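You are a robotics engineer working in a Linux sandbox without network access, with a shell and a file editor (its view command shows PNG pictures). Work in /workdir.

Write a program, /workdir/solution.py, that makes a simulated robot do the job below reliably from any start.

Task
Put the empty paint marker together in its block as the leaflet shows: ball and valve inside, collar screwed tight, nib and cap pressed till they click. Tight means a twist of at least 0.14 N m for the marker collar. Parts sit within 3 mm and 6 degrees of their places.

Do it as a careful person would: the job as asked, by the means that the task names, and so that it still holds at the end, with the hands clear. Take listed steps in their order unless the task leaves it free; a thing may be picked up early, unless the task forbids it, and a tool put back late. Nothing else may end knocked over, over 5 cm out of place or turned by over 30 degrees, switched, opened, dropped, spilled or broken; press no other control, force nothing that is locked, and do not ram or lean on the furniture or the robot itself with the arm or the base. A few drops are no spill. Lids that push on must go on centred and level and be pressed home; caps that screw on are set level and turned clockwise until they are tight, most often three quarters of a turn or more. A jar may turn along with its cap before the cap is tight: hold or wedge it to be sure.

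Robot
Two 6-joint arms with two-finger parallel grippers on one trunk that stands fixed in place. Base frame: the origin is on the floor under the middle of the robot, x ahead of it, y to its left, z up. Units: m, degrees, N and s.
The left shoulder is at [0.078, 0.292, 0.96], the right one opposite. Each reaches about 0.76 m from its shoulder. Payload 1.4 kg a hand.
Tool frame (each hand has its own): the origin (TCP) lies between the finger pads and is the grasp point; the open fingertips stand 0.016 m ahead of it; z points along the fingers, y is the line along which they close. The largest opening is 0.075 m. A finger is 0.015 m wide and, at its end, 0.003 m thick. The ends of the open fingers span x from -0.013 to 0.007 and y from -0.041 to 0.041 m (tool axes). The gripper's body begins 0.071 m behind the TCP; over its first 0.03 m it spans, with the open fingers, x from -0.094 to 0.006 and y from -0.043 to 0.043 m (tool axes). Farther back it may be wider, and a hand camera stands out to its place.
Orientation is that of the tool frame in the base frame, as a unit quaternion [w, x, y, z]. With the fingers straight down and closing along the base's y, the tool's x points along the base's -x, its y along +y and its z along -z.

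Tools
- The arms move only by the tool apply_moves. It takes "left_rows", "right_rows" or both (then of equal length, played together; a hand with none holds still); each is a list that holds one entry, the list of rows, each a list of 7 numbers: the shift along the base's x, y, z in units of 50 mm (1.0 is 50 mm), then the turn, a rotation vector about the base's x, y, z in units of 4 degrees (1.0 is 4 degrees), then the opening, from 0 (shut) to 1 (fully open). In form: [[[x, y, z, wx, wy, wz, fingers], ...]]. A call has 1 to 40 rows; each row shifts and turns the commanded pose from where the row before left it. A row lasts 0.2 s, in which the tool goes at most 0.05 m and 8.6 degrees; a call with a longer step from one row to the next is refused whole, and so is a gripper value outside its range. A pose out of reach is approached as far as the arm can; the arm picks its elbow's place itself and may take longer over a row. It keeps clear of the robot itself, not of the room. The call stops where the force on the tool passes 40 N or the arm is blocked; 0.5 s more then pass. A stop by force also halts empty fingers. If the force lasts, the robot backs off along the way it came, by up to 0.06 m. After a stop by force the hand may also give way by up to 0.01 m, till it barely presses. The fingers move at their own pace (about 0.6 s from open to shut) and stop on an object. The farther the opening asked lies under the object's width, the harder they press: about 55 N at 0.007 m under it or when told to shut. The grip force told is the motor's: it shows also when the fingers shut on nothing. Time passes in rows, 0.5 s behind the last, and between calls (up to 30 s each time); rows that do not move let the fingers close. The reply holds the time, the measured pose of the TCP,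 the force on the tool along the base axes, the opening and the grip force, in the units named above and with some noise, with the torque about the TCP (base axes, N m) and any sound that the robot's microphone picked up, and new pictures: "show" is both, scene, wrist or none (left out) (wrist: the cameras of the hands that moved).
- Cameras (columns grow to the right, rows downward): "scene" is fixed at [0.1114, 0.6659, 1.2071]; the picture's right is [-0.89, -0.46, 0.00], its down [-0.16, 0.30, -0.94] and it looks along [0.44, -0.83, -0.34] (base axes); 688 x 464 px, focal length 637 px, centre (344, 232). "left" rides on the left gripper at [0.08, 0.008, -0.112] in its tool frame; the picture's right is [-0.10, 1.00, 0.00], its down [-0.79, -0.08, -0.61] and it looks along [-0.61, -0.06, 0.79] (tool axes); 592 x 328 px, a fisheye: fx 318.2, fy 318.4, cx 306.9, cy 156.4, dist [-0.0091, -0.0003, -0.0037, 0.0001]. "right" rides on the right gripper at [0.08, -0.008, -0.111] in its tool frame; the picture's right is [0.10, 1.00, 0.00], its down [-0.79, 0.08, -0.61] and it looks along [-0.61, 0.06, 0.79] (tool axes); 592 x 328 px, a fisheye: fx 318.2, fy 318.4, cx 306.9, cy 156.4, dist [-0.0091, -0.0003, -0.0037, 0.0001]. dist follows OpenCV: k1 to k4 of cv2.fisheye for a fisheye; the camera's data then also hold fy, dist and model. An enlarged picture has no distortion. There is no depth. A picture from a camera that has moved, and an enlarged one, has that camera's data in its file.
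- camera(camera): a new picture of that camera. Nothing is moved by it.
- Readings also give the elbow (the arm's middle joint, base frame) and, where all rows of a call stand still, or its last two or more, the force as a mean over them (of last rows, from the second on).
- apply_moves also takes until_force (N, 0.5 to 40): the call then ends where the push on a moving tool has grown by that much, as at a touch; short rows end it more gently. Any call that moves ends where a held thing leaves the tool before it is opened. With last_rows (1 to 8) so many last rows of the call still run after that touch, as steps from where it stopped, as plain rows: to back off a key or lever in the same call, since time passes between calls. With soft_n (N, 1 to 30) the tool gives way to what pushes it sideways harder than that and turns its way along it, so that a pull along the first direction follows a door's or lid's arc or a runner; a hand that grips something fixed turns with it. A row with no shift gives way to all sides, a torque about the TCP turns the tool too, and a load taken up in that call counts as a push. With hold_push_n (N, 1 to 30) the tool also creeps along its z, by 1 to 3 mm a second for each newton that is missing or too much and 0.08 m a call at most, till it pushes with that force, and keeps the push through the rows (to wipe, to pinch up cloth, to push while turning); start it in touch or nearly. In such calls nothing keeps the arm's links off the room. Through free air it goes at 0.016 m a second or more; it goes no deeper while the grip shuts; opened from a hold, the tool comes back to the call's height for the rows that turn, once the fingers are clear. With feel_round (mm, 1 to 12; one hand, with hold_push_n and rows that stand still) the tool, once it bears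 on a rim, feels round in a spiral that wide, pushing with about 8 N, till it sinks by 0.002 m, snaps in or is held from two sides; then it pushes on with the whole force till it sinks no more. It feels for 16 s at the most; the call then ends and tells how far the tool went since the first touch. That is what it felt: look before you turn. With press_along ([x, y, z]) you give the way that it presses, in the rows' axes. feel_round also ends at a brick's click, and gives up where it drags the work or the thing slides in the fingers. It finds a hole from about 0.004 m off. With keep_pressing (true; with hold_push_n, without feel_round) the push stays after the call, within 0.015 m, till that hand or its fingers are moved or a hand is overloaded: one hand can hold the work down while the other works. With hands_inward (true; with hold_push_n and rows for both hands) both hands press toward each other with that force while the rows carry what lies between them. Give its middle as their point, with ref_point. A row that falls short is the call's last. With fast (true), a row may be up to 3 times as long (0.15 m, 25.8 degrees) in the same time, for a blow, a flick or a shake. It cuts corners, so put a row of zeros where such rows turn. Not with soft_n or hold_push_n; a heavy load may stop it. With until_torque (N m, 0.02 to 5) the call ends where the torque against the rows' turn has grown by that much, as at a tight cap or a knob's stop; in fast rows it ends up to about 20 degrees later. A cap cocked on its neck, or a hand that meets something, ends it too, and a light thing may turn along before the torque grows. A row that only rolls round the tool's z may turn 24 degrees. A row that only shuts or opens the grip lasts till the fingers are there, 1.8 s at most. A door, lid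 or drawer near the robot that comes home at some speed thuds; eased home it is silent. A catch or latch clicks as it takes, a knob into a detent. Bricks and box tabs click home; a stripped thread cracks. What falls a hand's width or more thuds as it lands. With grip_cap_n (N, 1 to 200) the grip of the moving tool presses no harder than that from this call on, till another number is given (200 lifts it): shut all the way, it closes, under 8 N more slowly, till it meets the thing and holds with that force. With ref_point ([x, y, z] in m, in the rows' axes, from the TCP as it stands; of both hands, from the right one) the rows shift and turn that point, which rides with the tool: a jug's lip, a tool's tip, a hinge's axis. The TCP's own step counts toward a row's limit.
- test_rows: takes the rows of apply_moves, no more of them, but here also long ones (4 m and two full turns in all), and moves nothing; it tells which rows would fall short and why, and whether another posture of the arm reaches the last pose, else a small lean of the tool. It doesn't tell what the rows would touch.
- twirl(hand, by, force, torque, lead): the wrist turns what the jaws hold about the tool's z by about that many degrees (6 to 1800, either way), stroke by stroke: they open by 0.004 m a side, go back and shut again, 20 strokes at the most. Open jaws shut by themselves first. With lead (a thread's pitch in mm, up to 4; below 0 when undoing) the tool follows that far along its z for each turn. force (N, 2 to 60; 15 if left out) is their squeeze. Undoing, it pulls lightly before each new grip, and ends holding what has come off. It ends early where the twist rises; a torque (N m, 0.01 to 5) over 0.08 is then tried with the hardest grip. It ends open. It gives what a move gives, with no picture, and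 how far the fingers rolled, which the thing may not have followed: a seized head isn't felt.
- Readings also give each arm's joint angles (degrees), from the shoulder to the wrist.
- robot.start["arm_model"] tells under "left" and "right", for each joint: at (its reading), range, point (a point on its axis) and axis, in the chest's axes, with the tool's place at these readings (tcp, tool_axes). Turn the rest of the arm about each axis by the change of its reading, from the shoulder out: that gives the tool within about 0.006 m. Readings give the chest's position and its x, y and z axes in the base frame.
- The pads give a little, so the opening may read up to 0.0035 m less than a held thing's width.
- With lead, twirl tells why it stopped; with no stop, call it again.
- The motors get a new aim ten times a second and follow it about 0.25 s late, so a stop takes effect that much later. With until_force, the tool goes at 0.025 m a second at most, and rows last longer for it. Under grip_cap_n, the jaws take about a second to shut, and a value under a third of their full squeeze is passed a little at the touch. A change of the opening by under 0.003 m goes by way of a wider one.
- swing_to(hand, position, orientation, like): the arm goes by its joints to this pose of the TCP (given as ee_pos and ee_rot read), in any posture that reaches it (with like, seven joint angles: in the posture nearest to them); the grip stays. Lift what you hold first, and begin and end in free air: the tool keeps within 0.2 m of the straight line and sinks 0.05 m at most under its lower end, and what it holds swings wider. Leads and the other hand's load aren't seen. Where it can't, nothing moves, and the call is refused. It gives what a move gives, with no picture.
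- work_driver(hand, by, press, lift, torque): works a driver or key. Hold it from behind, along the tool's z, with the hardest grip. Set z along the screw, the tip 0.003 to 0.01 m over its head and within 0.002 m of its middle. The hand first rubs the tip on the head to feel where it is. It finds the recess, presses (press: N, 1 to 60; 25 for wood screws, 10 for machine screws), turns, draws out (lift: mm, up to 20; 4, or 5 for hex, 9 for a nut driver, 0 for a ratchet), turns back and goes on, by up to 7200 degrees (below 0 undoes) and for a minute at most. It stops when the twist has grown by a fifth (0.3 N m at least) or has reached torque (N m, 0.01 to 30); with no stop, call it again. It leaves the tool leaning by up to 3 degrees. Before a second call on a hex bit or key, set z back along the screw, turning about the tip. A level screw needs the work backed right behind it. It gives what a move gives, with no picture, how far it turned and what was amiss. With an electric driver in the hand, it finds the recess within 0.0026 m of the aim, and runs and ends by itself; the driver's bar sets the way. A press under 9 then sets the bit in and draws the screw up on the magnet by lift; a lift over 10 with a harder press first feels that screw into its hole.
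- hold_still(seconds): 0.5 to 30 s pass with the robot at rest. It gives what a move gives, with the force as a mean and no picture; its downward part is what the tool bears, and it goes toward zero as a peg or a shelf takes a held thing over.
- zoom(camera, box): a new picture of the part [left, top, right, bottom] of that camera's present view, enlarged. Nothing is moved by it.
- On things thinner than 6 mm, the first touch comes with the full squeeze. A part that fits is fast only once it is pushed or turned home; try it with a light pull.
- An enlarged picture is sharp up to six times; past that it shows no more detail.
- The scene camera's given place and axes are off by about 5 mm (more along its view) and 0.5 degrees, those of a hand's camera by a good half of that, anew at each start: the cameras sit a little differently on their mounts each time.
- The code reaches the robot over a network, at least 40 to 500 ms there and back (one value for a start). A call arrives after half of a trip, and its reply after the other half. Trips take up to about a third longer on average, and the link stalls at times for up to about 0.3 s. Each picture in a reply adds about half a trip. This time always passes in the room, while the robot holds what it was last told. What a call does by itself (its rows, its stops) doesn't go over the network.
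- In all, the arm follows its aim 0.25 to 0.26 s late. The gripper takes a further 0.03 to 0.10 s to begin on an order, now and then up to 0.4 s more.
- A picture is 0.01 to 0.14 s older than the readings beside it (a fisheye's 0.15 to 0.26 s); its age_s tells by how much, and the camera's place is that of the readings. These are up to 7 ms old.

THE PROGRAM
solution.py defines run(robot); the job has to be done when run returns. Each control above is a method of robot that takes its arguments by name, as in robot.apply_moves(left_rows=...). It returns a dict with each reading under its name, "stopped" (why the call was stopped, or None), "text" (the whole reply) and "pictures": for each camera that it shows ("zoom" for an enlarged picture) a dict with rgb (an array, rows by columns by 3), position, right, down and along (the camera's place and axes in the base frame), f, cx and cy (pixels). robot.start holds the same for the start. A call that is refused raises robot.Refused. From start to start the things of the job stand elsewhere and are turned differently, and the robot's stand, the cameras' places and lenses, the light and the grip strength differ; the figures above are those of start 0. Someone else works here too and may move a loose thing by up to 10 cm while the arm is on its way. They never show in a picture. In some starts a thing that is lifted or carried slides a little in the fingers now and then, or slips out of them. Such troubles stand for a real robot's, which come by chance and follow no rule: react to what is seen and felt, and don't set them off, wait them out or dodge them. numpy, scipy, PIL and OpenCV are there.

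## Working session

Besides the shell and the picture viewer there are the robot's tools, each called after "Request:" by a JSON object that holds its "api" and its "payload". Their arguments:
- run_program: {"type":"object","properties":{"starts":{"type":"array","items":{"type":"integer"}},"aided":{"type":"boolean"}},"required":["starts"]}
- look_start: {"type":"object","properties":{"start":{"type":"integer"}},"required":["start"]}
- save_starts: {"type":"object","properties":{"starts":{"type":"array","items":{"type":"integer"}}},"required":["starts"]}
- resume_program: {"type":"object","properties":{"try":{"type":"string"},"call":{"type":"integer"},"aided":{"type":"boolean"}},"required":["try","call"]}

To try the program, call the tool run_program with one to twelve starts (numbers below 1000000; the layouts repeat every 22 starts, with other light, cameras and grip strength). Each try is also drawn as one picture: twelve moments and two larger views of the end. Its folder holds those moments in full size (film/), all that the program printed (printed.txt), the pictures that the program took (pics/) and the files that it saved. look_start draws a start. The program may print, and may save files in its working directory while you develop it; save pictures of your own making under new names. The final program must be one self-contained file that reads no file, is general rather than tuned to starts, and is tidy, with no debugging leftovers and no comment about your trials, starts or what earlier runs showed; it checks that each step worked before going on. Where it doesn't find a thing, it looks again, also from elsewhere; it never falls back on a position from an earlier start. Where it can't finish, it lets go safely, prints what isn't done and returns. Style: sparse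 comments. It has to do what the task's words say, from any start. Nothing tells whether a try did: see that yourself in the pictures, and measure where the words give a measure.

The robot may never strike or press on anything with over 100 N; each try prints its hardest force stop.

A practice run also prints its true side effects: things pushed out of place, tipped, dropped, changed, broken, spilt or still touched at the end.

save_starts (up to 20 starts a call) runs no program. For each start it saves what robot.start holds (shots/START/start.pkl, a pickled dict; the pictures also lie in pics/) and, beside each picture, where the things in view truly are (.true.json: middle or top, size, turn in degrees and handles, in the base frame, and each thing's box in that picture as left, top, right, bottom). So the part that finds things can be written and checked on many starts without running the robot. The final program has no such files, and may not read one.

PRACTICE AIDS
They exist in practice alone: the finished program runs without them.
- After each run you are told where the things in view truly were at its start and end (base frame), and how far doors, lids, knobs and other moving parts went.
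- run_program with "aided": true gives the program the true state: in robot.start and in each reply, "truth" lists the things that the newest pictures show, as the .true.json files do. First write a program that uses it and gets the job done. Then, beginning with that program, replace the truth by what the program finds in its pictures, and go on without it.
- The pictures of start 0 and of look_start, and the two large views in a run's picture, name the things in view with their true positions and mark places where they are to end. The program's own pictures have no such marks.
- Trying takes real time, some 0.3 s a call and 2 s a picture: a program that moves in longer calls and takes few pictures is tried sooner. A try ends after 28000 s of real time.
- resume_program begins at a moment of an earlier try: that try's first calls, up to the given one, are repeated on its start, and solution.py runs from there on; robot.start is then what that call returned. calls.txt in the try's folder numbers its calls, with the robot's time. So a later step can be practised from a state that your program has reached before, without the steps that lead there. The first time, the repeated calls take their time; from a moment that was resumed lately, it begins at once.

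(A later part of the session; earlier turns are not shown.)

```bash
cd /workdir && cat dev/job.py
```

```text
# ---------------------------------------------------------------- measuring at the marker

def askew(T):
    return T[2, 2] < math.cos(8 * DEG)


class Gauge:
    def __init__(self, bench):
        self.bench, self.tight = bench, False

    def watch(self, eyes, height):
        """Pictures of the marker at that height, each fitted to the barrel, whose lean is brought up to date."""
        bench, views = self.bench, []
        for eye in eyes if bench.scene_known else filter(None, eyes):
            known = eye is None or bench.look(eye).known
            views.append(bench.look(eye, apply(bench.barrel, height * UP), 0.055))
            views[-1].known |= known
        rigid = [(BARREL, np.eye(4))] + [(COLLAR.shape, frame(None, COLLAR.seat * UP))] * self.tight
        others = bench.bodies() + [(arm.load[0].shape, arm.pose() @ arm.load[1]) for arm in bench.arms if arm.load]
        placed = [view for view in views if view.known]
        start, play = bench.board, [0.0002, 0.0002, 1e-5]
        if not placed:
            start, play = shifted(start, gap(start, bench.barrel)[:3] * [1, 1, 0]), [0.002, 0.002, 1e-5]
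        terms = [(view, shape, lambda x, T=T: nudge(start, x) @ T) for view in placed or views for shape, T in rigid]
        fit = fit_edges(terms, play + [0.008, 0.008, 1e-4], 0.005, others, 3)
        bench.barrel = nudge(start, fit.x)
        trace('note', 'watch', fit.x * 1000, fit.support, [v.known for v in views])
        for view in views:
            terms = [(view, shape, lambda x, T=T: shifted(bench.barrel, x) @ T) for shape, T in rigid]
            doubt = 0.0004 if view.known else 0.0015
            fit = fit_edges(terms, [doubt] * 3, 3.75 * doubt, others)
            view.pose = shifted(view.pose, -fit.x)
            trace('note', 'unplaced', mean_support(fit), fit.counts, fit.x * 1000) if not view.known else 0
            view.known |= mean_support(fit) > 0.65 and fit.counts.sum() > 80 if placed else mean_support(fit) > 0.45
        return [view for view in views if view.known] or views

    def best_fit(self, views, part, starts, prior, least):
        """The part's pose from the first start that fits well, else from the best. None if none fits."""
        best, bodies = (0.0, None), self.bench.bodies()
        for i, start in enumerate([starts[0], *starts]):
            reaches = (0.005, 0.002, 0.001) if i else (0.0015, 0.001)
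            T, fit = refine(views, part.shape, start, prior, reaches, bodies, 1.5 if part is BALL else 7.0)
            best = max(best, (mean_support(fit), T, fit), key=lambda b: b[0])
            if i and best[0] > 0.65:
                break
        trace('fitted', part.name, views, part.shape, starts[0], best[1], best[2]) if best[0] else 0
        return best[1] if best[0] > least else None

    def held(self, arm):
        """Measures how a part sits in the fingers over the marker."""
        part, hold = arm.load
        eyes, tips = (arm, arm.mate, None), (0, 10, -10, 22, -22)
        prior = [0.003] * 3 + [0.1, 0.1, 0.1 if part is NIB else 1e-4]
        if part is BALL:
            eyes, tips, prior = [arm], [0], [0.0003, 0.0003, 0.001] + [1e-4] * 3
        views = self.watch(eyes, (arm.pose() @ hold)[2, 3] - self.bench.barrel[2, 3] + part.length / 4)
        if not views[0].known:
            raise Trouble('the marker is not seen in its place')
        pads = arm.pose() @ frame(None, TIPS)
        starts = [nudge(pads, np.r_[-sag * UP, tip * DEG * pads[:3, 1]]) @ frame(None, -np.array(TIPS)) @ hold
                  for sag in (0, 0.004, -0.004) for tip in tips]
        T = self.best_fit(views, part, starts, prior, 0.42)
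        if T is None:
            raise Trouble(f'the {part.name} is not seen in the fingers')
        arm.load = part, inv(arm.pose()) @ T

    def seated(self, part, eyes, heights, least=0.42):
        """How far above its seat a part sits in the marker, looked for at these heights. None if it is not there."""
        bench = self.bench
        seat = inv(bench.barrel) @ bench.base(part) @ frame(None, part.seat * UP)
        views = self.watch(eyes, seat[2, 3] + heights[0] + 0.02)
        starts = [bench.barrel @ shifted(seat, height * UP) for height in heights]
        starts += [starts[0] @ level(0, 0, 0.002, yaw * DEG) for yaw in range(20, 180, 20) if part is NIB]
        starts += [bench.base(part) @ frame(rot(axis), (part.entry - 0.004) * UP) for axis in circle(17 * DEG, 0, 8)]
        prior = [0.0003, 0.0003, 0.003, 0.02, 0.02, 0.1 if part is NIB else 1e-4]
        T = self.best_fit(views, part, starts, prior, least)
        if T is None:
            return None
        # Half a turn leaves every part as it was.
        T = inv(bench.barrel) @ T
        T = bench.fitted[part] = T @ level(0, 0, 0, math.pi * (T[:3, 0] @ seat[:3, 0] < 0))
        if part is NIB and T[2, 3] < COLLAR.seat + NIB.entry - 0.005:
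            bench.fitted[COLLAR] = level(0, 0, COLLAR.seat, bearing(T[:3, 0]))
        trace('note', 'seated', part.name, (bench.fitted[part][2, 3] - seat[2, 3]) * 1000, bench.fitted[part][:2, 2:].ravel() * 1000)
        return T[2, 3] - seat[2, 3]

    def follow_collar(self, arm, turned):
        """Follows the marker by its collar as the turning hand sees it. Returns how far the collar has yet to sink."""
        bench = self.bench
        before = bench.barrel @ bench.fitted[COLLAR]
        view = bench.picture(arm, apply(before, COLLAR.middle), 0.055)
        starts = [shifted(before, d) for d in (np.zeros(3), *BEADS * 0.005)]
        T = self.best_fit([view], COLLAR, starts, [0.003, 0.003, 0.001 if turned else 0.003, 0.01, 0.01, 1e-4], 0.5)
        if T is None or askew(T):
            raise Trouble('the collar is not seen upright by the turning hand')
        height = bench.fitted[COLLAR][2, 3] + turned * gap(before, T)[2]
        bench.fitted[COLLAR] = frame(None, height * UP)
        bench.barrel = T @ frame(None, -height * UP)
        trace('note', 'followed', (height - COLLAR.seat) * 1000, gap(bench.board, T) * 1000)
        return height - COLLAR.seat

    def face(self, height, distance, pitch):
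        """Yields the hands that can look at the marker like that, the nearer first, each once it is there."""
        bench = self.bench
        spot = apply(bench.barrel, height * UP)
        for arm in sorted(bench.arms, key=lambda a: math.dist(a.kin.point[0], spot)):
            bench.park(arm.mate)
            if bench.go_look(arm, spot, distance, pitch * DEG, None, bench.bodies([BOARD, BARREL, *bench.fitted])):
                yield arm

    def onlookers(self):
        return [*itertools.islice(self.face(0.11, 0.24, 55), 1), None]

    def ball(self, arm):
        """Tells whether the ball is seen at the bottom of the barrel."""
        bench = self.bench
        seat = shifted(bench.barrel, BALL.seat * UP)
        bench.look(arm)
        view = bench.look(arm, seat[:3, 3], 0.035)
        fits = [refine([view], BALL.shape, shifted(seat, d), [0.002] * 3 + [1e-4] * 3, (0.003, 0.001), step=4.0)[1]
                for d in lattice(0.004, 0.004)]
        trace('note', 'peek', max(map(mean_support, fits)))
        return max(map(mean_support, fits)) > 0.5

    def slot(self, arm):
        """Finds how the collar's slot is turned. Tells whether it was seen."""
        bench = self.bench
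        self.watch([arm], 0.11)
        view = bench.picture(arm, apply(bench.base(NIB), NIB.entry * UP), 0.025)
        disc = np.vstack([circle(r, 45, 72) for r in np.arange(5, 10.1, 0.5)]) * MM
        tone = view.sample(view.soft, view.project(apply(bench.base(NIB), disc)))
        odd = np.minimum(np.abs(np.log((tone + 4) / (np.median(tone[-72:], 0) + 4))).mean(1), 0.4)
        score, yaw = max((np.corrcoef(odd, (np.abs(disc @ rot(yaw * UP))[:, :2] < [0.0079, 0.0054]).all(1))[0, 1], yaw)
                         for yaw in np.arange(0, 180, 2) * DEG)
        T = bench.base(NIB) @ level(0, 0, 0, yaw)
        T = refine([view], SLOT, T, [0.0003] * 3 + [1e-3, 1e-3, 0.1], (0.001,), step=4.0)[0]
        trace('note', 'slot', score, bearing(T[:3, 0]) / DEG)
        if score > 0.6:
            bench.fitted[COLLAR] = level(0, 0, COLLAR.seat, bearing((inv(bench.barrel) @ T)[:3, 0]))
        return score > 0.6


# ---------------------------------------------------------------- the job

class Job:
    def __init__(self, robot):
        self.robot, self.bench = robot, Bench(robot)
        self.scout, self.planner, self.gauge = Scout(self.bench), Planner(self.bench), Gauge(self.bench)
        self.origin, self.handled = None, set()

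    def heard(self, sound):
        """How often a sound was heard since the last part was picked up."""
        return sum(arm.heard.count(sound) for arm in self.bench.arms)

    def clicked(self):
        return self.heard('snap') > self.heard('pop')

    def recheck(self, arm, part):
        bench = self.bench
        bench.look(arm)
        view = bench.look(arm, apply(bench.places[part], part.middle), 0.042)
        if view.sees(apply(bench.places[part], part.shape.points), bench.bodies([part, BOARD])).mean() < 0.3:
            return
        T, support = rest_fit([view], part, bench.places[part], bench.bodies())
        trace('fitted', 'recheck', [view], part.shape, bench.places[part], T, Fit(0, 0, support, 0))
        if support < 0.42:
            raise Trouble(f'the {part.name} is no longer where it was')
        bench.places[part] = T

    def pick(self, part, grasp):
        bench, arm = self.bench, grasp.arm
        trace('note', 'pick', part.name, arm.name, grasp.hold[2], grasp[2:])
        bench.park(arm.mate)
        bench.go(arm, shifted(bench.places[part] @ grasp.hold, grasp.away), grasp.gape)
        self.recheck(arm, part)
        arm.exit = grasp.gape, grasp.away
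        arm.glide(shifted(bench.places[part] @ grasp.hold, 0.25 * grasp.away))
        self.recheck(arm, part)
        T = bench.places[part] @ grasp.hold
        arm.glide(T, 0.003, free=False)
        arm.settle(T, (0, 0, 0.012), 0.0008, 0.0008)
        arm.grip(0.0, 12)
        if not 0.7 * grasp.width - 0.001 < arm.opening < grasp.width + (0.001 if part is BALL else 0.005):
            raise Trouble(f'the fingers missed the {part.name}')
        arm.grip(0.0, 15 if part is BALL else 35)
        trace('note', 'gripped', part.name, arm.opening)
        self.handled.add(part)
        arm.heard = arm.mate.heard = ''
        perched, place = self.perched(part), bench.places.pop(part)
        self.origin = place, grasp
        arm.load = part, inv(arm.pose()) @ place
        if perched:
            # Set upright as it rises, it cannot wedge on the marker.
            arm.glide(nudge(place, np.r_[0.008 * UP, np.cross(place[:3, 2], UP)]) @ inv(arm.load[1]), 0.002)
        arm.glide(shifted(arm.pose(), 0.1 * grasp.away + 0.01 * UP), 0.004)
        arm.glide(shifted(T, grasp.away))
        arm.exit = None

    def set_down(self, place, grasp):
        bench, arm = self.bench, grasp.arm
        part, hold = arm.load
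        T = place @ grasp.hold
        T = shifted(T, max(0.0, part.shape.lowest(place) - part.shape.lowest(T @ hold)) * UP)
        if arm.exit:
            arm.glide(shifted(arm.pose(), arm.exit[1]))
            arm.exit = None
        bench.park(arm.mate)
        bench.go(arm, shifted(T, grasp.away))
        bench.look(arm)
        arm.exit = grasp.gape, grasp.away
        arm.glide(shifted(T, 0.1 * grasp.away + 0.008 * UP))
        arm.glide(shifted(T, -0.0005 * UP), 0.002, free=False)
        bench.places[part] = place
        arm.withdraw()

    def perched(self, part):
        return part in self.bench.places and self.bench.places[part][2, 3] > self.bench.board[2, 3] + 0.07

    def fetch(self, part):
        """Picks a part up so that it can be put in, by way of a better place if need be. Returns the arm."""
        bench, planner = self.bench, self.planner
        for patience in (7, 12, math.inf):
            perched = self.perched(part)
            T = bench.places[part] if perched else self.scout.locate(part)
            cost, grasp = planner.choose(part, T, planner.deliverable(part, T))
            trace('note', 'cost', cost)
            detour = cost > patience and not perched and planner.detour(part, T)
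            if not detour:
                break
            self.pick(part, detour[0])
            self.set_down(*detour[1:])
        if grasp is None:
            raise Trouble(f'found no way to pick up the {part.name}')
        self.pick(part, grasp)
        return grasp.arm

    def bring(self, arm, part):
        """Carries a part over the marker and has the other hand watch. Returns the tool's pose by the part's height."""
        bench, watcher = self.bench, arm.mate
        room = bench.obstacles(arm, [BARREL, *bench.fitted], False)
        goal = self.planner.delivery(arm, part, inv(arm.load[1]), room)[1]
        if goal is None:
            raise Trouble(f'the {part.name} cannot be brought over the marker')
        goal = inv(bench.base(part)) @ goal

        def above(height, aside=(0, 0)):
            T = bench.base(part) @ shifted(goal, (*aside, height)) @ inv(arm.load[1])
            if arm.reach(T, 0.0) is None:
                raise Trouble(f'the {part.name} has turned too far in the fingers')
            return T
        bench.go(arm, above(part.hover + 0.018))
        if part is not BALL:
            spot = apply(bench.base(part), (part.entry - 0.02) * UP)
            own, ahead = bearing(spot - apply(arm.pose(), arm.mount[:3, 3])), bearing(spot - watcher.kin.point[0])
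            side = min((own + 90 * DEG, own - 90 * DEG), key=lambda a: abs(wrap(a - ahead)))
            hands = [(hand_shape(round(arm.opening / MM)), shifted(above(0), -drop * UP)) for drop in (0.01, 0.025)]
            bench.go_look(watcher, spot, 0.24, 60 * DEG, side, bench.bodies([BARREL, *bench.fitted]) + hands)
        return above

    def foot(self, arm):
        """Where the held part's foot is, from the place at which it enters."""
        part, hold = arm.load
        return (inv(self.bench.base(part)) @ arm.pose() @ hold)[:3, 3] - part.entry * UP

    def entered(self, arm, depth=0.0035):
        foot = self.foot(arm)
        return foot[2] < -depth and np.linalg.norm(foot[:2]) < 0.008

    def centre(self, arm, above, aside=(0, 0)):
        part, hold = arm.load
        arm.settle(above(0.0018, aside), hold[:3, 3], 0.6 * part.leeway, 1.2 * part.leeway, lambda: self.entered(arm))

    def aim(self, arm, above):
        """Keeps the held part just over its opening, till the cameras see it centred there."""
        part = arm.load[0]
        for tries in range(5):
            self.centre(arm, above)
            if self.entered(arm):
                return
            self.gauge.held(arm)
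            trace('note', 'aimed', self.foot(arm) * 1000)
            if np.linalg.norm(self.foot(arm)[:2]) < part.leeway + 0.0004 * tries:
                return
        raise Trouble(f'the {part.name} could not be centred')

    def pass_nib(self, arm, above):
        """Brings the cap's mouth down past the tip of the nib."""
        tip = NIB.seat + NIB.length - CAP.entry
        for _ in range(5):
            arm.settle(above(tip + 0.004), arm.load[1][:3, 3], 0.001, 0.002)
            arm.nod(tip - 0.008 - self.foot(arm)[2])
            trace('note', 'pass', self.foot(arm) * 1000)
            if self.foot(arm)[2] < tip - 0.004:
                return
            arm.nod(tip + 0.006 - self.foot(arm)[2])
            self.gauge.held(arm)
        raise Trouble('the cap catches on the nib')

    def enter(self, arm, above):
        """Dips the held part, lifting it and trying a little aside wherever it catches, till it sinks in."""
        # The barrel gives way in its block, so the collar, which has the least play, is rubbed to and fro on the neck.
        swings = (0, 0.005, -0.01, 0.01, -0.01, 0.005) if arm.load[0] is COLLAR else (0, 0)
        for dips in range(18):
            if dips % 3:
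                self.centre(arm, above, 0.0003 * math.sqrt(dips - 1) * rot(2.4 * dips * UP)[:2, 0])
            else:
                self.aim(arm, above)
            for aside in swings:
                if not self.entered(arm):
                    arm.nod(-0.005 - self.foot(arm)[2], aside)
                    trace('note', 'swing', aside, self.foot(arm) * 1000)
            trace('note', 'dip', self.foot(arm) * 1000)
            if self.entered(arm):
                return
            arm.nod(0.0018 - self.foot(arm)[2])
        raise Trouble(f'the {arm.load[0].name} catches on the rim')

    def lower(self, arm, above):
        """Lets the part that has entered down in short steps, as far as it goes easily."""
        depth, heights = arm.load[0].depth, [1.0] * 3 + [self.foot(arm)[2]]
        while 0.001 - depth < heights[-1] < heights[-4] - 0.001:
            arm.glide(above(max(heights[-1] - 0.004, -depth - 0.001)), 0.001, free=False)
            heights.append(self.foot(arm)[2])
            trace('note', 'lower', self.foot(arm) * 1000)

    def release(self, arm):
        """Lets a part go over the marker, where it counts as an obstacle till it has been looked for."""
        part, hold = arm.load
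        self.bench.fitted[part] = inv(self.bench.barrel) @ arm.pose() @ hold
        arm.withdraw()

    def confirm(self, part, eyes):
        """Looks whether a part that has left the fingers is in the marker. One that sticks out is noted as loose."""
        bench, gauge = self.bench, self.gauge
        if part is BALL:
            inside = next(map(gauge.ball, gauge.face(0.008, 0.25, 0)), part in bench.fitted and self.heard('thud'))
            bench.fitted[part], height = frame(None, part.seat * UP), 0.0 if inside else None
        else:
            heights = [0.007 * (part is COLLAR), *np.arange(0, part.entry - part.seat + 0.003, 0.005)]
            height = gauge.seated(part, eyes or gauge.onlookers(), heights, 0.5)
        if height is not None or self.perched(part):
            bench.places.pop(part, None)
        if height is None:
            bench.fitted.pop(part, None)
        elif height > part.rest or askew(bench.fitted[part]):
            bench.places[part] = bench.barrel @ bench.fitted.pop(part)
        return part in bench.fitted

    def put_in(self, part):
        gauge = self.gauge
        if part is NIB and not self.perched(part) and not any(map(gauge.slot, gauge.face(0.136, 0.21, 25))):
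            raise Trouble('the slot in the collar is not seen')
        arm = self.fetch(part)
        above = self.bring(arm, part)
        arm.glide(above(part.hover), 0.004)
        gauge.held(arm)
        arm.exit = arm.opening + 0.012, 0.03 * UP
        if part is CAP:
            self.pass_nib(arm, above)
        arm.glide(above(0.003), 0.002)
        if part is BALL:
            self.aim(arm, above)
        else:
            self.enter(arm, above)
            self.lower(arm, above)
        self.release(arm)
        if not self.confirm(part, (arm, arm.mate, None)):
            raise Trouble(f'the {part.name} did not go in')

    def height(self, part, eyes, guesses):
        """How far above its seat a part in the marker is."""
        height = self.gauge.seated(part, eyes, guesses)
        if height is None:
            raise Trouble(f'the {part.name} is not seen in the marker')
        return height

    def hold_barrel(self, arm, grip):
        bench = self.bench
        back = -0.035 * (bench.barrel @ grip)[:3, 2]
        bench.park(arm.mate)
        bench.go(arm, shifted(bench.barrel @ grip, back), 0.042)
        arm.exit = 0.042, back
        for share in (0.4, 0):
            bench.look(arm)
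            arm.glide(shifted(bench.barrel @ grip, share * back), 0.004)
        arm.settle(bench.barrel @ grip, TIPS, 0.0007, 0.003)
        arm.grip(0.0, 55)
        if abs(arm.opening - 0.025) > 0.005:
            raise Trouble('the fingers missed the barrel')

    @staticmethod
    def hold_collar(arm, force):
        arm.grip(0.0, force)
        trace('note', 'collar grip', arm.opening * 1000)
        if abs(arm.opening - 0.022) > 0.005:
            raise Trouble('the fingers missed the collar')

    def tighten(self, arm, arc, yaw, last, idle):
        """Turns on in short steps with a firm grip till the stroke ends. Tells whether the collar came tight."""
        self.hold_collar(arm, 42)
        twist = firm = 0.0
        while yaw > last + 2 * DEG:
            step = min((8 if twist < 0.1 else 3) * DEG, yaw - last)
            arm.sweep(arc(yaw, yaw - step, 4.1 * DEG), rest=False)
            yaw -= step
            twist = arm.torque[2] - np.interp(yaw, *np.transpose(idle or [(0, 0.1)]))
            firm = firm + step if twist > 0.17 else 0.0
            trace('note', 'twist', twist, arm.mate.torque[2])
            if twist > 0.28 or firm > 20 * DEG:
                return True
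        return False

    def screw(self):
        """Runs the collar down with a light grip, then tightens it by the measured twist."""
        bench, gauge = self.bench, self.gauge
        self.scout.review()
        holder, grip, turner, tilt, first, last = self.planner.twist()
        self.hold_barrel(holder, grip)

        def stance(yaw):
            return bench.barrel @ holding(TURN_AT, yaw, tilt, TIPS)

        def arc(a, b, step=7 * DEG):
            return [stance(yaw) for yaw in np.linspace(a, b, int(abs(b - a) / step) + 2)[1:]]
        bench.go(turner, shifted(stance(first), 0.03 * UP), TURN_GAPE)
        bench.look(turner)
        idle, tight, left = [], False, gauge.follow_collar(turner, False) / LEAD
        turner.exit = TURN_GAPE, 0.03 * UP
        turner.glide(stance(first))
        for _ in range(int(5 * 2 * math.pi / (first - last))):
            turner.settle(stance(first), TIPS, 0.001, 0.0025)
            if left < first - last + 50 * DEG:
                tight = self.tighten(turner, arc, first, last, idle)
            elif idle:
                self.hold_collar(turner, 14)
                turner.sweep(arc(first, last), rest=False)
                left *= turner.torque[2] - idle[0][1] < 0.09
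                trace('note', 'end', turner.torque[2])
            else:
                self.hold_collar(turner, 14)
                for end in np.arange(first, last + 0.01, -10 * DEG) - 10 * DEG:
                    turner.sweep(arc(end + 10 * DEG, end), rest=False)
                    idle.insert(0, (end, min(turner.torque[2], 0.12)))
                trace('note', 'idle', np.array(idle)[:, 1])
            turner.relax(TURN_GAPE)
            if tight:
                break
            turner.sweep(arc(last, first))
            left = min(left - (first - last), gauge.follow_collar(turner, True) / LEAD)
        turner.withdraw()
        holder.withdraw()
        self.scout.review()
        if self.height(COLLAR, gauge.onlookers(), [0.0, 0.004, 0.008]) > 0.0012 or not tight:
            raise Trouble('the collar has not run down its thread')
        bench.fitted[COLLAR], gauge.tight = frame(None, COLLAR.seat * UP), True

    def press(self, part):
        """Presses a part down, harder step by step, till it clicks."""
        bench, pops = self.bench, self.heard('pop')
        if self.clicked():
            return
        grasp = self.planner.pressing(part)
        if grasp is None:
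            raise Trouble(f'found no way to press the {part.name}')
        arm, planned = grasp.arm, bench.barrel @ bench.fitted[part]
        bench.park(*bench.arms)
        bench.go(arm, shifted(planned @ grasp.hold, grasp.away), grasp.gape)
        self.height(part, [arm, None], [0.001, 0.006])
        T = bench.barrel @ bench.fitted[part]
        if np.linalg.norm(gap(planned, T)[3:]) > 12 * DEG:
            raise Trouble(f'the {part.name} has turned in the marker')
        arm.exit = grasp.gape, grasp.away
        arm.glide(T @ grasp.hold, 0.004)
        arm.settle(T @ grasp.hold, PINCHES[0][0], 0.0008, 0.001)
        arm.grip(0.0, 200)
        trace('note', 'press grip', part.name, arm.opening, grasp.width)
        if arm.opening < 0.3 * grasp.width:
            raise Trouble(f'the fingers missed the {part.name}')
        q = arm.q + arm.lead(0)
        push = arm.effort(arm.q, T[:3, 3])
        for force in range(2, 25, 2):
            arm.send([q + push * force] * 3)
            trace('note', 'press', force)
            if self.clicked():
                break
        arm.withdraw()
        self.height(part, [arm, None], [0.0, 0.005])
        # A part that has clicked before and stays silent under the full push is home too.
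        if not (self.clicked() or self.heard('snap') and self.heard('pop') == pops):
            raise Trouble(f'the {part.name} did not click home')

    def install(self, part):
        self.scout.review()
        if part not in self.handled or not self.confirm(part, None):
            self.put_in(part)
        if part is COLLAR:
            self.screw()
        elif part.base:
            self.press(part)

    def recover(self):
        """Sets down what is held, unless it is in the marker already, lets go and brings both arms clear."""
        for arm in sorted(self.bench.arms, key=lambda a: -a.pose()[2, 3]):
            if arm.load:
                arm.grip(0.0)
                # The collar and the cap may have taken hold, and would then lift the barrel out.
                inside = self.entered(arm, -0.007) if arm.load[0] in (COLLAR, CAP) else self.entered(arm)
                if inside:
                    self.release(arm)
                elif arm.opening > 0.004:
                    self.set_down(*self.origin)
            arm.withdraw()
        self.bench.park(*self.bench.arms)

    def attempt(self, action):
        try:
            action()
        except (Trouble, self.robot.Refused, ValueError, cv2.error) as trouble:
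            print(trouble)
            trace('trouble', trouble)
            return False
        return True

    def persist(self, action, tries=7):
        for failures in range(1, tries + 1):
            if self.attempt(action):
                return True
            any(self.attempt(self.recover) for _ in range(3))
            if failures % 3 == 0:
                self.scout.forget()
        return False
```

```bash
cd /workdir && cat dev/survey.py dev/shapes.py; cat dev/t35.py; cat dev/t5.py
```

```text
# ---------------------------------------------------------------- getting to know the bench

class Scout:
    # Rounds of viewpoints: x and y on the board, distance, pitch, turn from straight ahead.
    STATIONS = (((-0.12, 0, 0.34, 28, -25), (0.12, 0, 0.34, 28, 25), (0, 0, 0.27, 58, 30), (0, 0, 0.27, 52, -30)),
                ((-0.16, -0.05, 0.32, 25, 20), (0.16, -0.05, 0.32, 25, -20),
                 (0.1, 0.05, 0.27, 45, 0), (-0.1, 0.05, 0.27, 45, 0)),
                ((-0.2, 0, 0.4, 40, 0), (0, -0.14, 0.38, 18, 0), (0.2, 0, 0.4, 40, 0), (0, 0.06, 0.28, 20, 0)))

    def __init__(self, bench):
        self.bench, self.rounds, self.misses, self.usual = bench, 0, [], None

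    def lookouts(self):
        """Yields each eye once it overlooks the table: the scene camera (None), then the hands from high up."""
        bench = self.bench
        bench.park(*bench.arms)
        yield None
        for y, arm in itertools.product((0, 0.12, -0.12, 0.25, -0.25), bench.arms):
            bench.park(arm.mate)
            if bench.go_look(arm, np.array([0.5, y, 0.75]), 0.47, 35 * DEG):
                yield arm

    def find_board(self):
        """The board's pose, once two pictures agree on it."""
        found = []
        for eye in self.lookouts():
            T, support = locate_board(self.bench.overview(eye), np.arange(0.68, 0.85, 0.02))
            if support > 0.65:
                for d in sorted((gap(T, other) for other in found), key=lambda d: d[:3] @ d[:3]):
                    if np.linalg.norm(d[:3]) < 0.025 * len(found) and abs(d[5]) < 12 * DEG:
                        return nudge(T, d / 2)
                found.append(T)
        raise Trouble('the board was not found')

    def find_leaflet(self):
        bench = self.bench
        for eye in self.lookouts():
            halves = self.panorama(eye)
            for view in halves and [bench.overview(eye), *halves]:
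                T, support = locate_leaflet(view, bench.table, bench.bodies())
                trace('note', 'leaflet', eye and eye.name, support)
                if support > 0.65:
                    return T
        raise Trouble('the leaflet was not found')

    def find_hand(self, arm):
        bench, middle = self.bench, self.bench.board[:3, 3]
        bench.park(arm.mate)
        for pitch, turn, least in ((35, 0, 0.75), (20, 30, 0.75), (45, -30, 0.65), (45, 20, 0.55)):
            bench.go_look(arm, middle, 0.42, pitch * DEG, bearing(middle - arm.kin.point[0]) + turn * DEG)
            if bench.find_fingers(arm) and bench.anchor(arm, bench.picture(arm), least):
                return
        raise Trouble(f'the {arm.name} hand could not be placed by its camera')

    def track(self):
        """Follows the board and the leaflet by the scene camera if they have slid. Tells how well they fit."""
        bench, found = self.bench, []
        for shape, T in ((BOARD, bench.board), (LEAFLET, bench.leaflet)):
            view = bench.picture(None, apply(T, shape.pieces[0].mean(0)), 0.25)
            seen, fit = refine([view], shape, T, [0.004, 0.004, 1e-5, 1e-5, 1e-5, 0.02], (0.015, 0.003), bench.bodies())
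            found.append((seen if mean_support(fit) > 0.55 else T, mean_support(fit)))
        (board, bench.leaflet), supports = zip(*found)
        trace('note', 'track', gap(bench.board, board) * 1000, supports)
        bench.set_board(board)
        return np.array(supports)

    def panorama(self, eye):
        """The two halves of an eye's view, or nothing if the board is not made out in it."""
        bench = self.bench
        view = bench.picture(eye) if eye else bench.picture(None, bench.board[:3, 3], 0.25)
        if not (bench.register(eye, view) or bench.anchor(eye, view)):
            return []
        if eye:
            halves = [bench.picture(eye, side=side) for side in (-1, 1)]
        else:
            halves = [bench.picture(None, apply(bench.board, (x, 0, 0)), 0.2) for x in (-0.14, 0.14)]
        for half in halves:
            half.pose = view.pose
        return halves

    def tour(self, arm):
        bench, views = self.bench, []
        bench.park(arm.mate)
        for x, y, distance, pitch, turn in self.STATIONS[self.rounds % len(self.STATIONS)]:
            target = apply(bench.board, (x, y, 0))
            azimuth = bearing(target - arm.kin.point[0]) + turn * DEG
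            if bench.go_look(arm, target, distance, pitch * DEG, azimuth, [(LEAFLET, bench.leaflet)]):
                views += self.panorama(arm)
        return views

    def forget(self):
        """Has the next review start from scratch."""
        self.usual = None

    def prepare(self):
        bench = self.bench
        self.usual = bench.board = bench.leaflet = None
        bench.places, bench.scene_known = {}, False
        bench.set_board(self.find_board())
        trace('note', 'board', bench.board[:3, 3] * 1000, bearing(bench.board[:3, 0]) / DEG)
        for arm in bench.arms:
            self.find_hand(arm)
        bench.leaflet = self.find_leaflet()
        self.search()
        self.usual = self.track() if bench.scene_known else np.zeros(2)

    def search(self):
        bench = self.bench
        views = [view for arm in bench.arms for view in self.tour(arm)]
        bench.park(*bench.arms)
        views += self.panorama(None)
        bench.places = {}
        prior = [0.01, 0.01, 0.001, 0.003, 0.003, 0.03]
        bench.leaflet = refine(views, LEAFLET, bench.leaflet, prior, (0.012, 0.003), bench.bodies(), 14.0)[0]
        loose = [part for part in PARTS if part not in bench.fitted]
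        bench.places = detect(views, bench.board, bench.bodies(), loose, self.misses)
        self.rounds += 1
        trace('note', 'barrel', agreement(views, BARREL, bench.barrel, bench.bodies()))
        if agreement(views, BARREL, bench.barrel, bench.bodies()) < 0.35:
            raise Trouble('the barrel is not seen in its block')

    def in_place(self):
        """Tells whether the board and the leaflet still stand where they did."""
        bench = self.bench
        bench.park(*bench.arms)
        bench.barrel = bench.board.copy()
        if bench.scene_known and self.usual[0] > 0.6:
            return (self.track() > self.usual - [0.12, 0.3]).all()
        return any(bench.look(eye).known for eye in itertools.islice(self.lookouts(), 1, 4))

    def review(self):
        """Searches anew if anything is missed in its place."""
        bench = self.bench
        if self.usual is None or not self.in_place():
            return self.prepare()
        for part, T in bench.places.items() if bench.scene_known else ():
            view = bench.picture(None, apply(T, part.middle))
            if view.sees(apply(T, part.shape.points), bench.bodies([part])).mean() > 0.7:
                support = rest_fit([view], part, T, bench.bodies(), (0.006, 0.002, 0.001))[1]
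                trace('note', 'review', part.name, support)
                if support < 0.35:
                    return self.search()

    def inspect(self, part):
        """Looks at a part closely from two sides and, if it lies, along its length. Tells whether it is there."""
        bench, views = self.bench, []
        T = bench.places[part]
        arm = min(bench.arms, key=lambda a: math.dist(a.kin.point[0], T[:3, 3]))
        bench.park(arm.mate)
        radial = bearing(T[:3, 3] - arm.kin.point[0])

        def close_look(pitch, turn):
            middle = apply(T, part.middle)
            if bench.go_look(arm, middle, 0.2, pitch * DEG, radial + turn, bench.bodies([part])):
                wide = bench.picture(arm)
                if not bench.register(arm, wide, 0.6):
                    bench.anchor(arm, wide)
                views.append(bench.look(arm, middle, 0.048))
                views[-1].tints = tints(views[-1], bench.board, bench.bodies([BOARD, *bench.places]))
            return sightings(views, bench.board, bench.bodies([part]), part, apply(inv(bench.board), middle))

        close_look(20, -0.6)
        found = close_look(45, 0.6)
        if found and abs(found[0].pose[2, 2]) < 0.9:
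            T = found[0].pose
            found = close_look(58, wrap(bearing(T[:3, 2]) - radial, math.pi))
        trace('inspected', part, views, bench, T)
        trace('note', 'inspect', part.name, len(views), [np.r_[s.score, s.support, s.pose[2, 2]] for s in found[:3]])
        if found and found[0].support > 0.52 and found[0].score > 0.85:
            points = apply(inv(bench.board) @ found[0].pose, part.shape.points)
            sunk = np.clip((floor_at(points) - points[:, 2]).max() - 0.0003, 0, 0.0015)
            bench.places[part] = shifted(found[0].pose, sunk * UP)
            return True
        self.misses.append((part, apply(T, part.middle)))
        return False

    def locate(self, part):
        for searches in itertools.count():
            if part in self.bench.places and self.inspect(part):
                return self.bench.places[part]
            if searches == 2:
                raise Trouble(f'the {part.name} was not found')
            self.search()


# ---------------------------------------------------------------- models of the things and of the robot

def board_shape():
    """The board with the barrel's block and the three small holders, the origin on its top."""
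    shape = Shape().box((-200, -65, -18), (200, 65, 0)).oblong(0, 0, 0, 400, 130)
    shape.box((-26, -26, 0), (26, 26, 36)).oblong(0, 0, 36, 51.9, 51.9)
    shape.box((-100, -32, 0), (-70, -8, 12)).oblong(-85, -20, 12, 29.9, 23.9).oblong(-85, -20, 12, 16.3, 11.3)
    shape.box((-174, 1, 0), (-146, 29, 8)).oblong(-160, 15, 8, 27.9, 27.9).ring(7.7, 8, -160, 15)
    shape.solid(np.vstack([circle(8, z, 12, 85, -20) for z in (0, 1.4)])).ring(8.15, 1.4, 85, -20)
    for x, y in itertools.product((-26, 26), repeat=2):
        shape.path((x, y, 2), (x, y, 35))
    return shape


BOARD = board_shape()
RING = Shape().solid(np.vstack([circle(8.5, z, 12, 85, -20) for z in (0, 1.4)]))
AROUND = Shape().box((-320, -190, -19), (320, 190, -18))
BARREL = (Shape().lathe((13, 36), (13, 46), (13, 81.9), (13, 89), rings=(1, 2))
          .lathe((9.6, 89), (9.6, 104), rings=(1,)))
STAND = (Shape().box((-60, -450, 800), (175, 450, 870))
         .solid(np.vstack([circle(35, z, 8, -20) for z in (870, 1380)])))
FINGER = ((16, -6, 2), (-9, -29, 6.5), (-36, -57, 18), (-51, -97, 24), (-68, -97, 24))


@functools.lru_cache(maxsize=None)
def hand_shape(opening):
    """The hand in its tool frame, at an opening in mm."""
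    shape = Shape().box((-94, -43, -86), (6, 43, -66))
    shape.solid(np.vstack([circle(30, z, 10, -44) for z in (-86, -200)]))
    for side in (-1, 1):
        for levels in zip(FINGER, FINGER[1:]):
            shape.solid([(x, side * (opening / 2 + y), z)
                         for z, heel, thick in levels for x in (6, heel) for y in (0, thick)])
    return shape


def finger_edges(opening):
    """The fingers' outline as the hand's own camera sees it, at an opening in mm."""
    shape = Shape()
    edges = (((6, 2.94, 14), (5.8, 6.76, -7)), ((6.2, 7.45, -12), (6, 20.5, -43)), ((-9, -0.4, 12), (-42.7, 1.5, -26)),
             ((4, 0, 16), (-4, 0, 16)))
    for side, edge in itertools.product((-1, 1), edges[:4 if opening > 20 else 2]):
        shape.path(*[(x, side * (opening / 2 + y), z) for x, y, z in edge])
    return shape


def leaflet_shape():
    """The stand in the frame of its printed face, with the sheet's edges and rules."""
    foot = np.array([(x, y, z) for x in (-210, 210) for y, z in ((-3, -5.2), (148.5, 257.2), (154, 255), (196, -5.2))])
    shape = Shape().solid(foot @ LEAN[:3, :3]).oblong(0, 148.5, 0, 420, 297).ring(45, 0, *DISC[:2] / MM)
    for x in (-101, 0, 101):
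        shape.path((x, 9, 0), (x, 268, 0))
    return shape.path((-202, 138, 0), (202, 138, 0))


LEAN = frame(rot([60 * DEG, 0, 0]), (0, 0, 0.0052))
DISC = np.array([0.152, 0.064, 0.0])
LEAFLET = leaflet_shape()
BEADS = unit([p for p in itertools.product((-1, 0, 1), repeat=3) if np.abs(p).sum() in (1, 3)]) * 1.1


class Part:
    """A loose part: origin in its foot, z up as it sits in the marker. Figures in mm and degrees.

    waist: where it is pinched; lean: its tilt when it lies; entry, seat: the height of its foot on its base as it
    enters and when home; depth: how far it is let down before the fingers open; rest: how high it may then stand;
    leeway: how far off centre it may be aimed; hover: how high it waits over its entry.
    """

    def __init__(self, name, shape, waist, lean, entry, seat, depth, rest, leeway, hover=12, base=None):
        self.name, self.shape, self.base, self.lean = name, shape, base, lean * DEG
        self.length = shape.points[:, 2].max()
        self.middle = self.length / 2 * UP
        self.waist, self.entry, self.seat, self.hover = waist * MM, entry * MM, seat * MM, hover * MM
        self.depth, self.rest, self.leeway = depth * MM, rest * MM, leeway * MM


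BALL = Part('ball', Shape().sphere(5.5), waist=5.5, lean=0, entry=106.5, seat=2, depth=0, rest=0, leeway=2)
VALVE = Part('valve', Shape().lathe((4.8, 0), (7.1, 4), (7.1, 22), rings=(0, 1)).lathe((9.6, 22), (9.6, 24))
             .lathe((6, 24), (6, 33), rings=(1,)).lathe((3.5, 33), (3.5, 34.5)),
             waist=23, lean=82, entry=104, seat=82, depth=12, rest=2, leeway=1.2)
COLLAR = Part('collar', Shape().lathe((13.1, 0), (13.5, 1), (13.5, 19), (13, 20.1), rings=(0, 2, 3)).ring(10.4, 0)
              .lathe((11.3, 20.1), (10.87, 45)),
              waist=33, lean=95, entry=106, seat=91, depth=8, rest=11.5, leeway=1.2)
NIB = Part('nib', Shape().solid([(i * x, j * y, z)
                                 for x, y, z in ((6, 3.5, 0), (7.5, 5, 1.5), (7.5, 5, 31), (7.5, 3.6, 34))
                                 for i in (-1, 1) for j in (-1, 1)], creases=True),
           waist=29.5, lean=90, entry=45, seat=29.2, depth=11, rest=8, leeway=0.8, base=COLLAR)
CAP = Part('cap', Shape().lathe((13.8, 0), (13.72, 45.5), (12.6, 48)).ring(11.8, 0),
           waist=33, lean=90, entry=45, seat=20, depth=20, rest=8, leeway=0.8, hover=28, base=COLLAR)
PARTS = BALL, VALVE, COLLAR, NIB, CAP
SLOT = Shape().oblong(0, 0, 45, 15.8, 10.8)
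exec(open('/workdir/dev/t5.py').read())
import json
dv.trace=lambda k,*a: 0
def desc(g): return f"{g.arm.name[0]}{math.degrees(math.atan2(-g.hold[2,0],-g.hold[2,2])):4.0f}" if g else '-----'
PP=sorted(glob.glob('/workdir/runs/068_start312/pics/*.png'))
for ids in ((210,211,212,213),(226,227,228,229),(281,282,283,284)):
  J=restore('/workdir/runs/069_start312/ck_3ins1.pkl',None); b=J.bench; arm=b.arms[0]; P=J.planner
  b.fitted[COLLAR]=level(0,0,COLLAR.seat,(-33+90)*DEG)
  M0=None; views=[]; middle=np.array([.342,.138,b.table+.007]); b.places.pop(NIB)
  st=b.lenses['left']
  for i in ids:
    j=json.load(open(PP[i][:-3]+'json')); j['rgb']=cv2.imread(PP[i])[...,::-1].copy()
    M0=frame(np.array([[-0.10,1,0],[-.79,-.08,-.61],[-.61,-.06,.79]]).T,[.08,.008,-.112]); u,_,vt=np.linalg.svd(M0[:3,:3]); M0[:3,:3]=u@vt
    arm.q=arm.kin.rough_ik(camera_pose(j)@inv(M0)); arm.opening=0
    v=View(j,arm.pose()@arm.mount,b.screens(arm)); k=b.register(arm,v,.6 if i==ids[0] or i==ids[2] else .52)
    print(i,k,arm.q/DEG)
    if not k and i in ids[::2]: print(' anchor',b.anchor(arm,v))
    if i in ids[1::2]:
      v.known=k; v.tints=tints(v,b.board,b.bodies([BOARD,*b.places])); views.append(v)
      found=sightings(views,b.board,b.bodies([NIB]),NIB,apply(inv(b.board),middle))
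      for s in found[:4]: print('   ',round(s.score,2),round(s.support,2),apply(s.pose,NIB.middle)*1000,s.pose[:3,2],s.pose[2,0].round(2))
  T=b.places[NIB]=found[0].pose
  radial=bearing(T[:3,3]-arm.kin.point[0]); vs=b.vantages(arm,apply(T,NIB.middle),.2,58*DEG,radial+wrap(bearing(T[:3,2])-radial,math.pi),b.bodies([NIB]))
  print('vant',len(vs),[bool(b.route(arm,q,0)) for q in vs[:4]])
  on=P.deliverable(NIB,T); c,g=P.choose(NIB,T,on); d=c>7 and P.detour(NIB,T,on)
  print(len(on),round(c,1),desc(g),d and desc(d[0]))
import sys,os;sys.path.insert(0,'/workdir/dev'); os.makedirs('/tmp/w',exist_ok=True); os.chdir('/tmp/w')
import dv;globals().update(dv.load(*os.environ.get('LIB','kin vis shapes find parts arm bench survey plan job dbg').split()))
dv.say=print
def survey(s):
    b,views,seen=restore(glob.glob(f'/workdir/runs/02[45]_start{s}/ck_survey.pkl')[0],None)
    for v in views: v.soft=cv2.GaussianBlur(v.rgb.astype(np.float32),(0,0),0.8)
    B=(seen.get('board') or seen['barrel'])[0]; W=b.board@inv(level(*B['centre'][:2],.758,B['yaw']*DEG)); tr={}
    for p in PARTS:
        if p.name in seen:
            t=seen[p.name][-1]; tr[p]=dict(c=apply(W,t['centre']),tilt=t['tilt'],yaw=t['yaw']*DEG+bearing(W[:,0]),moved=t['centre']!=seen[p.name][0]['centre'])
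    return b,views,tr
def close(s):
    b,out,seen=restore(glob.glob(f'/workdir/runs/026_start{s}/ck_close.pkl')[0],None)
    for v in sum(out.values(),[]): v.soft=cv2.GaussianBlur(v.rgb.astype(np.float32),(0,0),0.8); v.tints=tints(v,b.board,b.bodies([BOARD,*PARTS]))
    B=(seen.get('board') or seen['barrel'])[0]; W=b.board@inv(level(*B['centre'][:2],.758,B['yaw']*DEG)); tr={}
    for p in PARTS:
        if p.name in seen:
            t=seen[p.name][-1]; tr[p]=dict(c=apply(W,t['centre']),tilt=t['tilt'],yaw=t['yaw']*DEG+bearing(W[:,0]),raw=t)
    return b,out,tr
```

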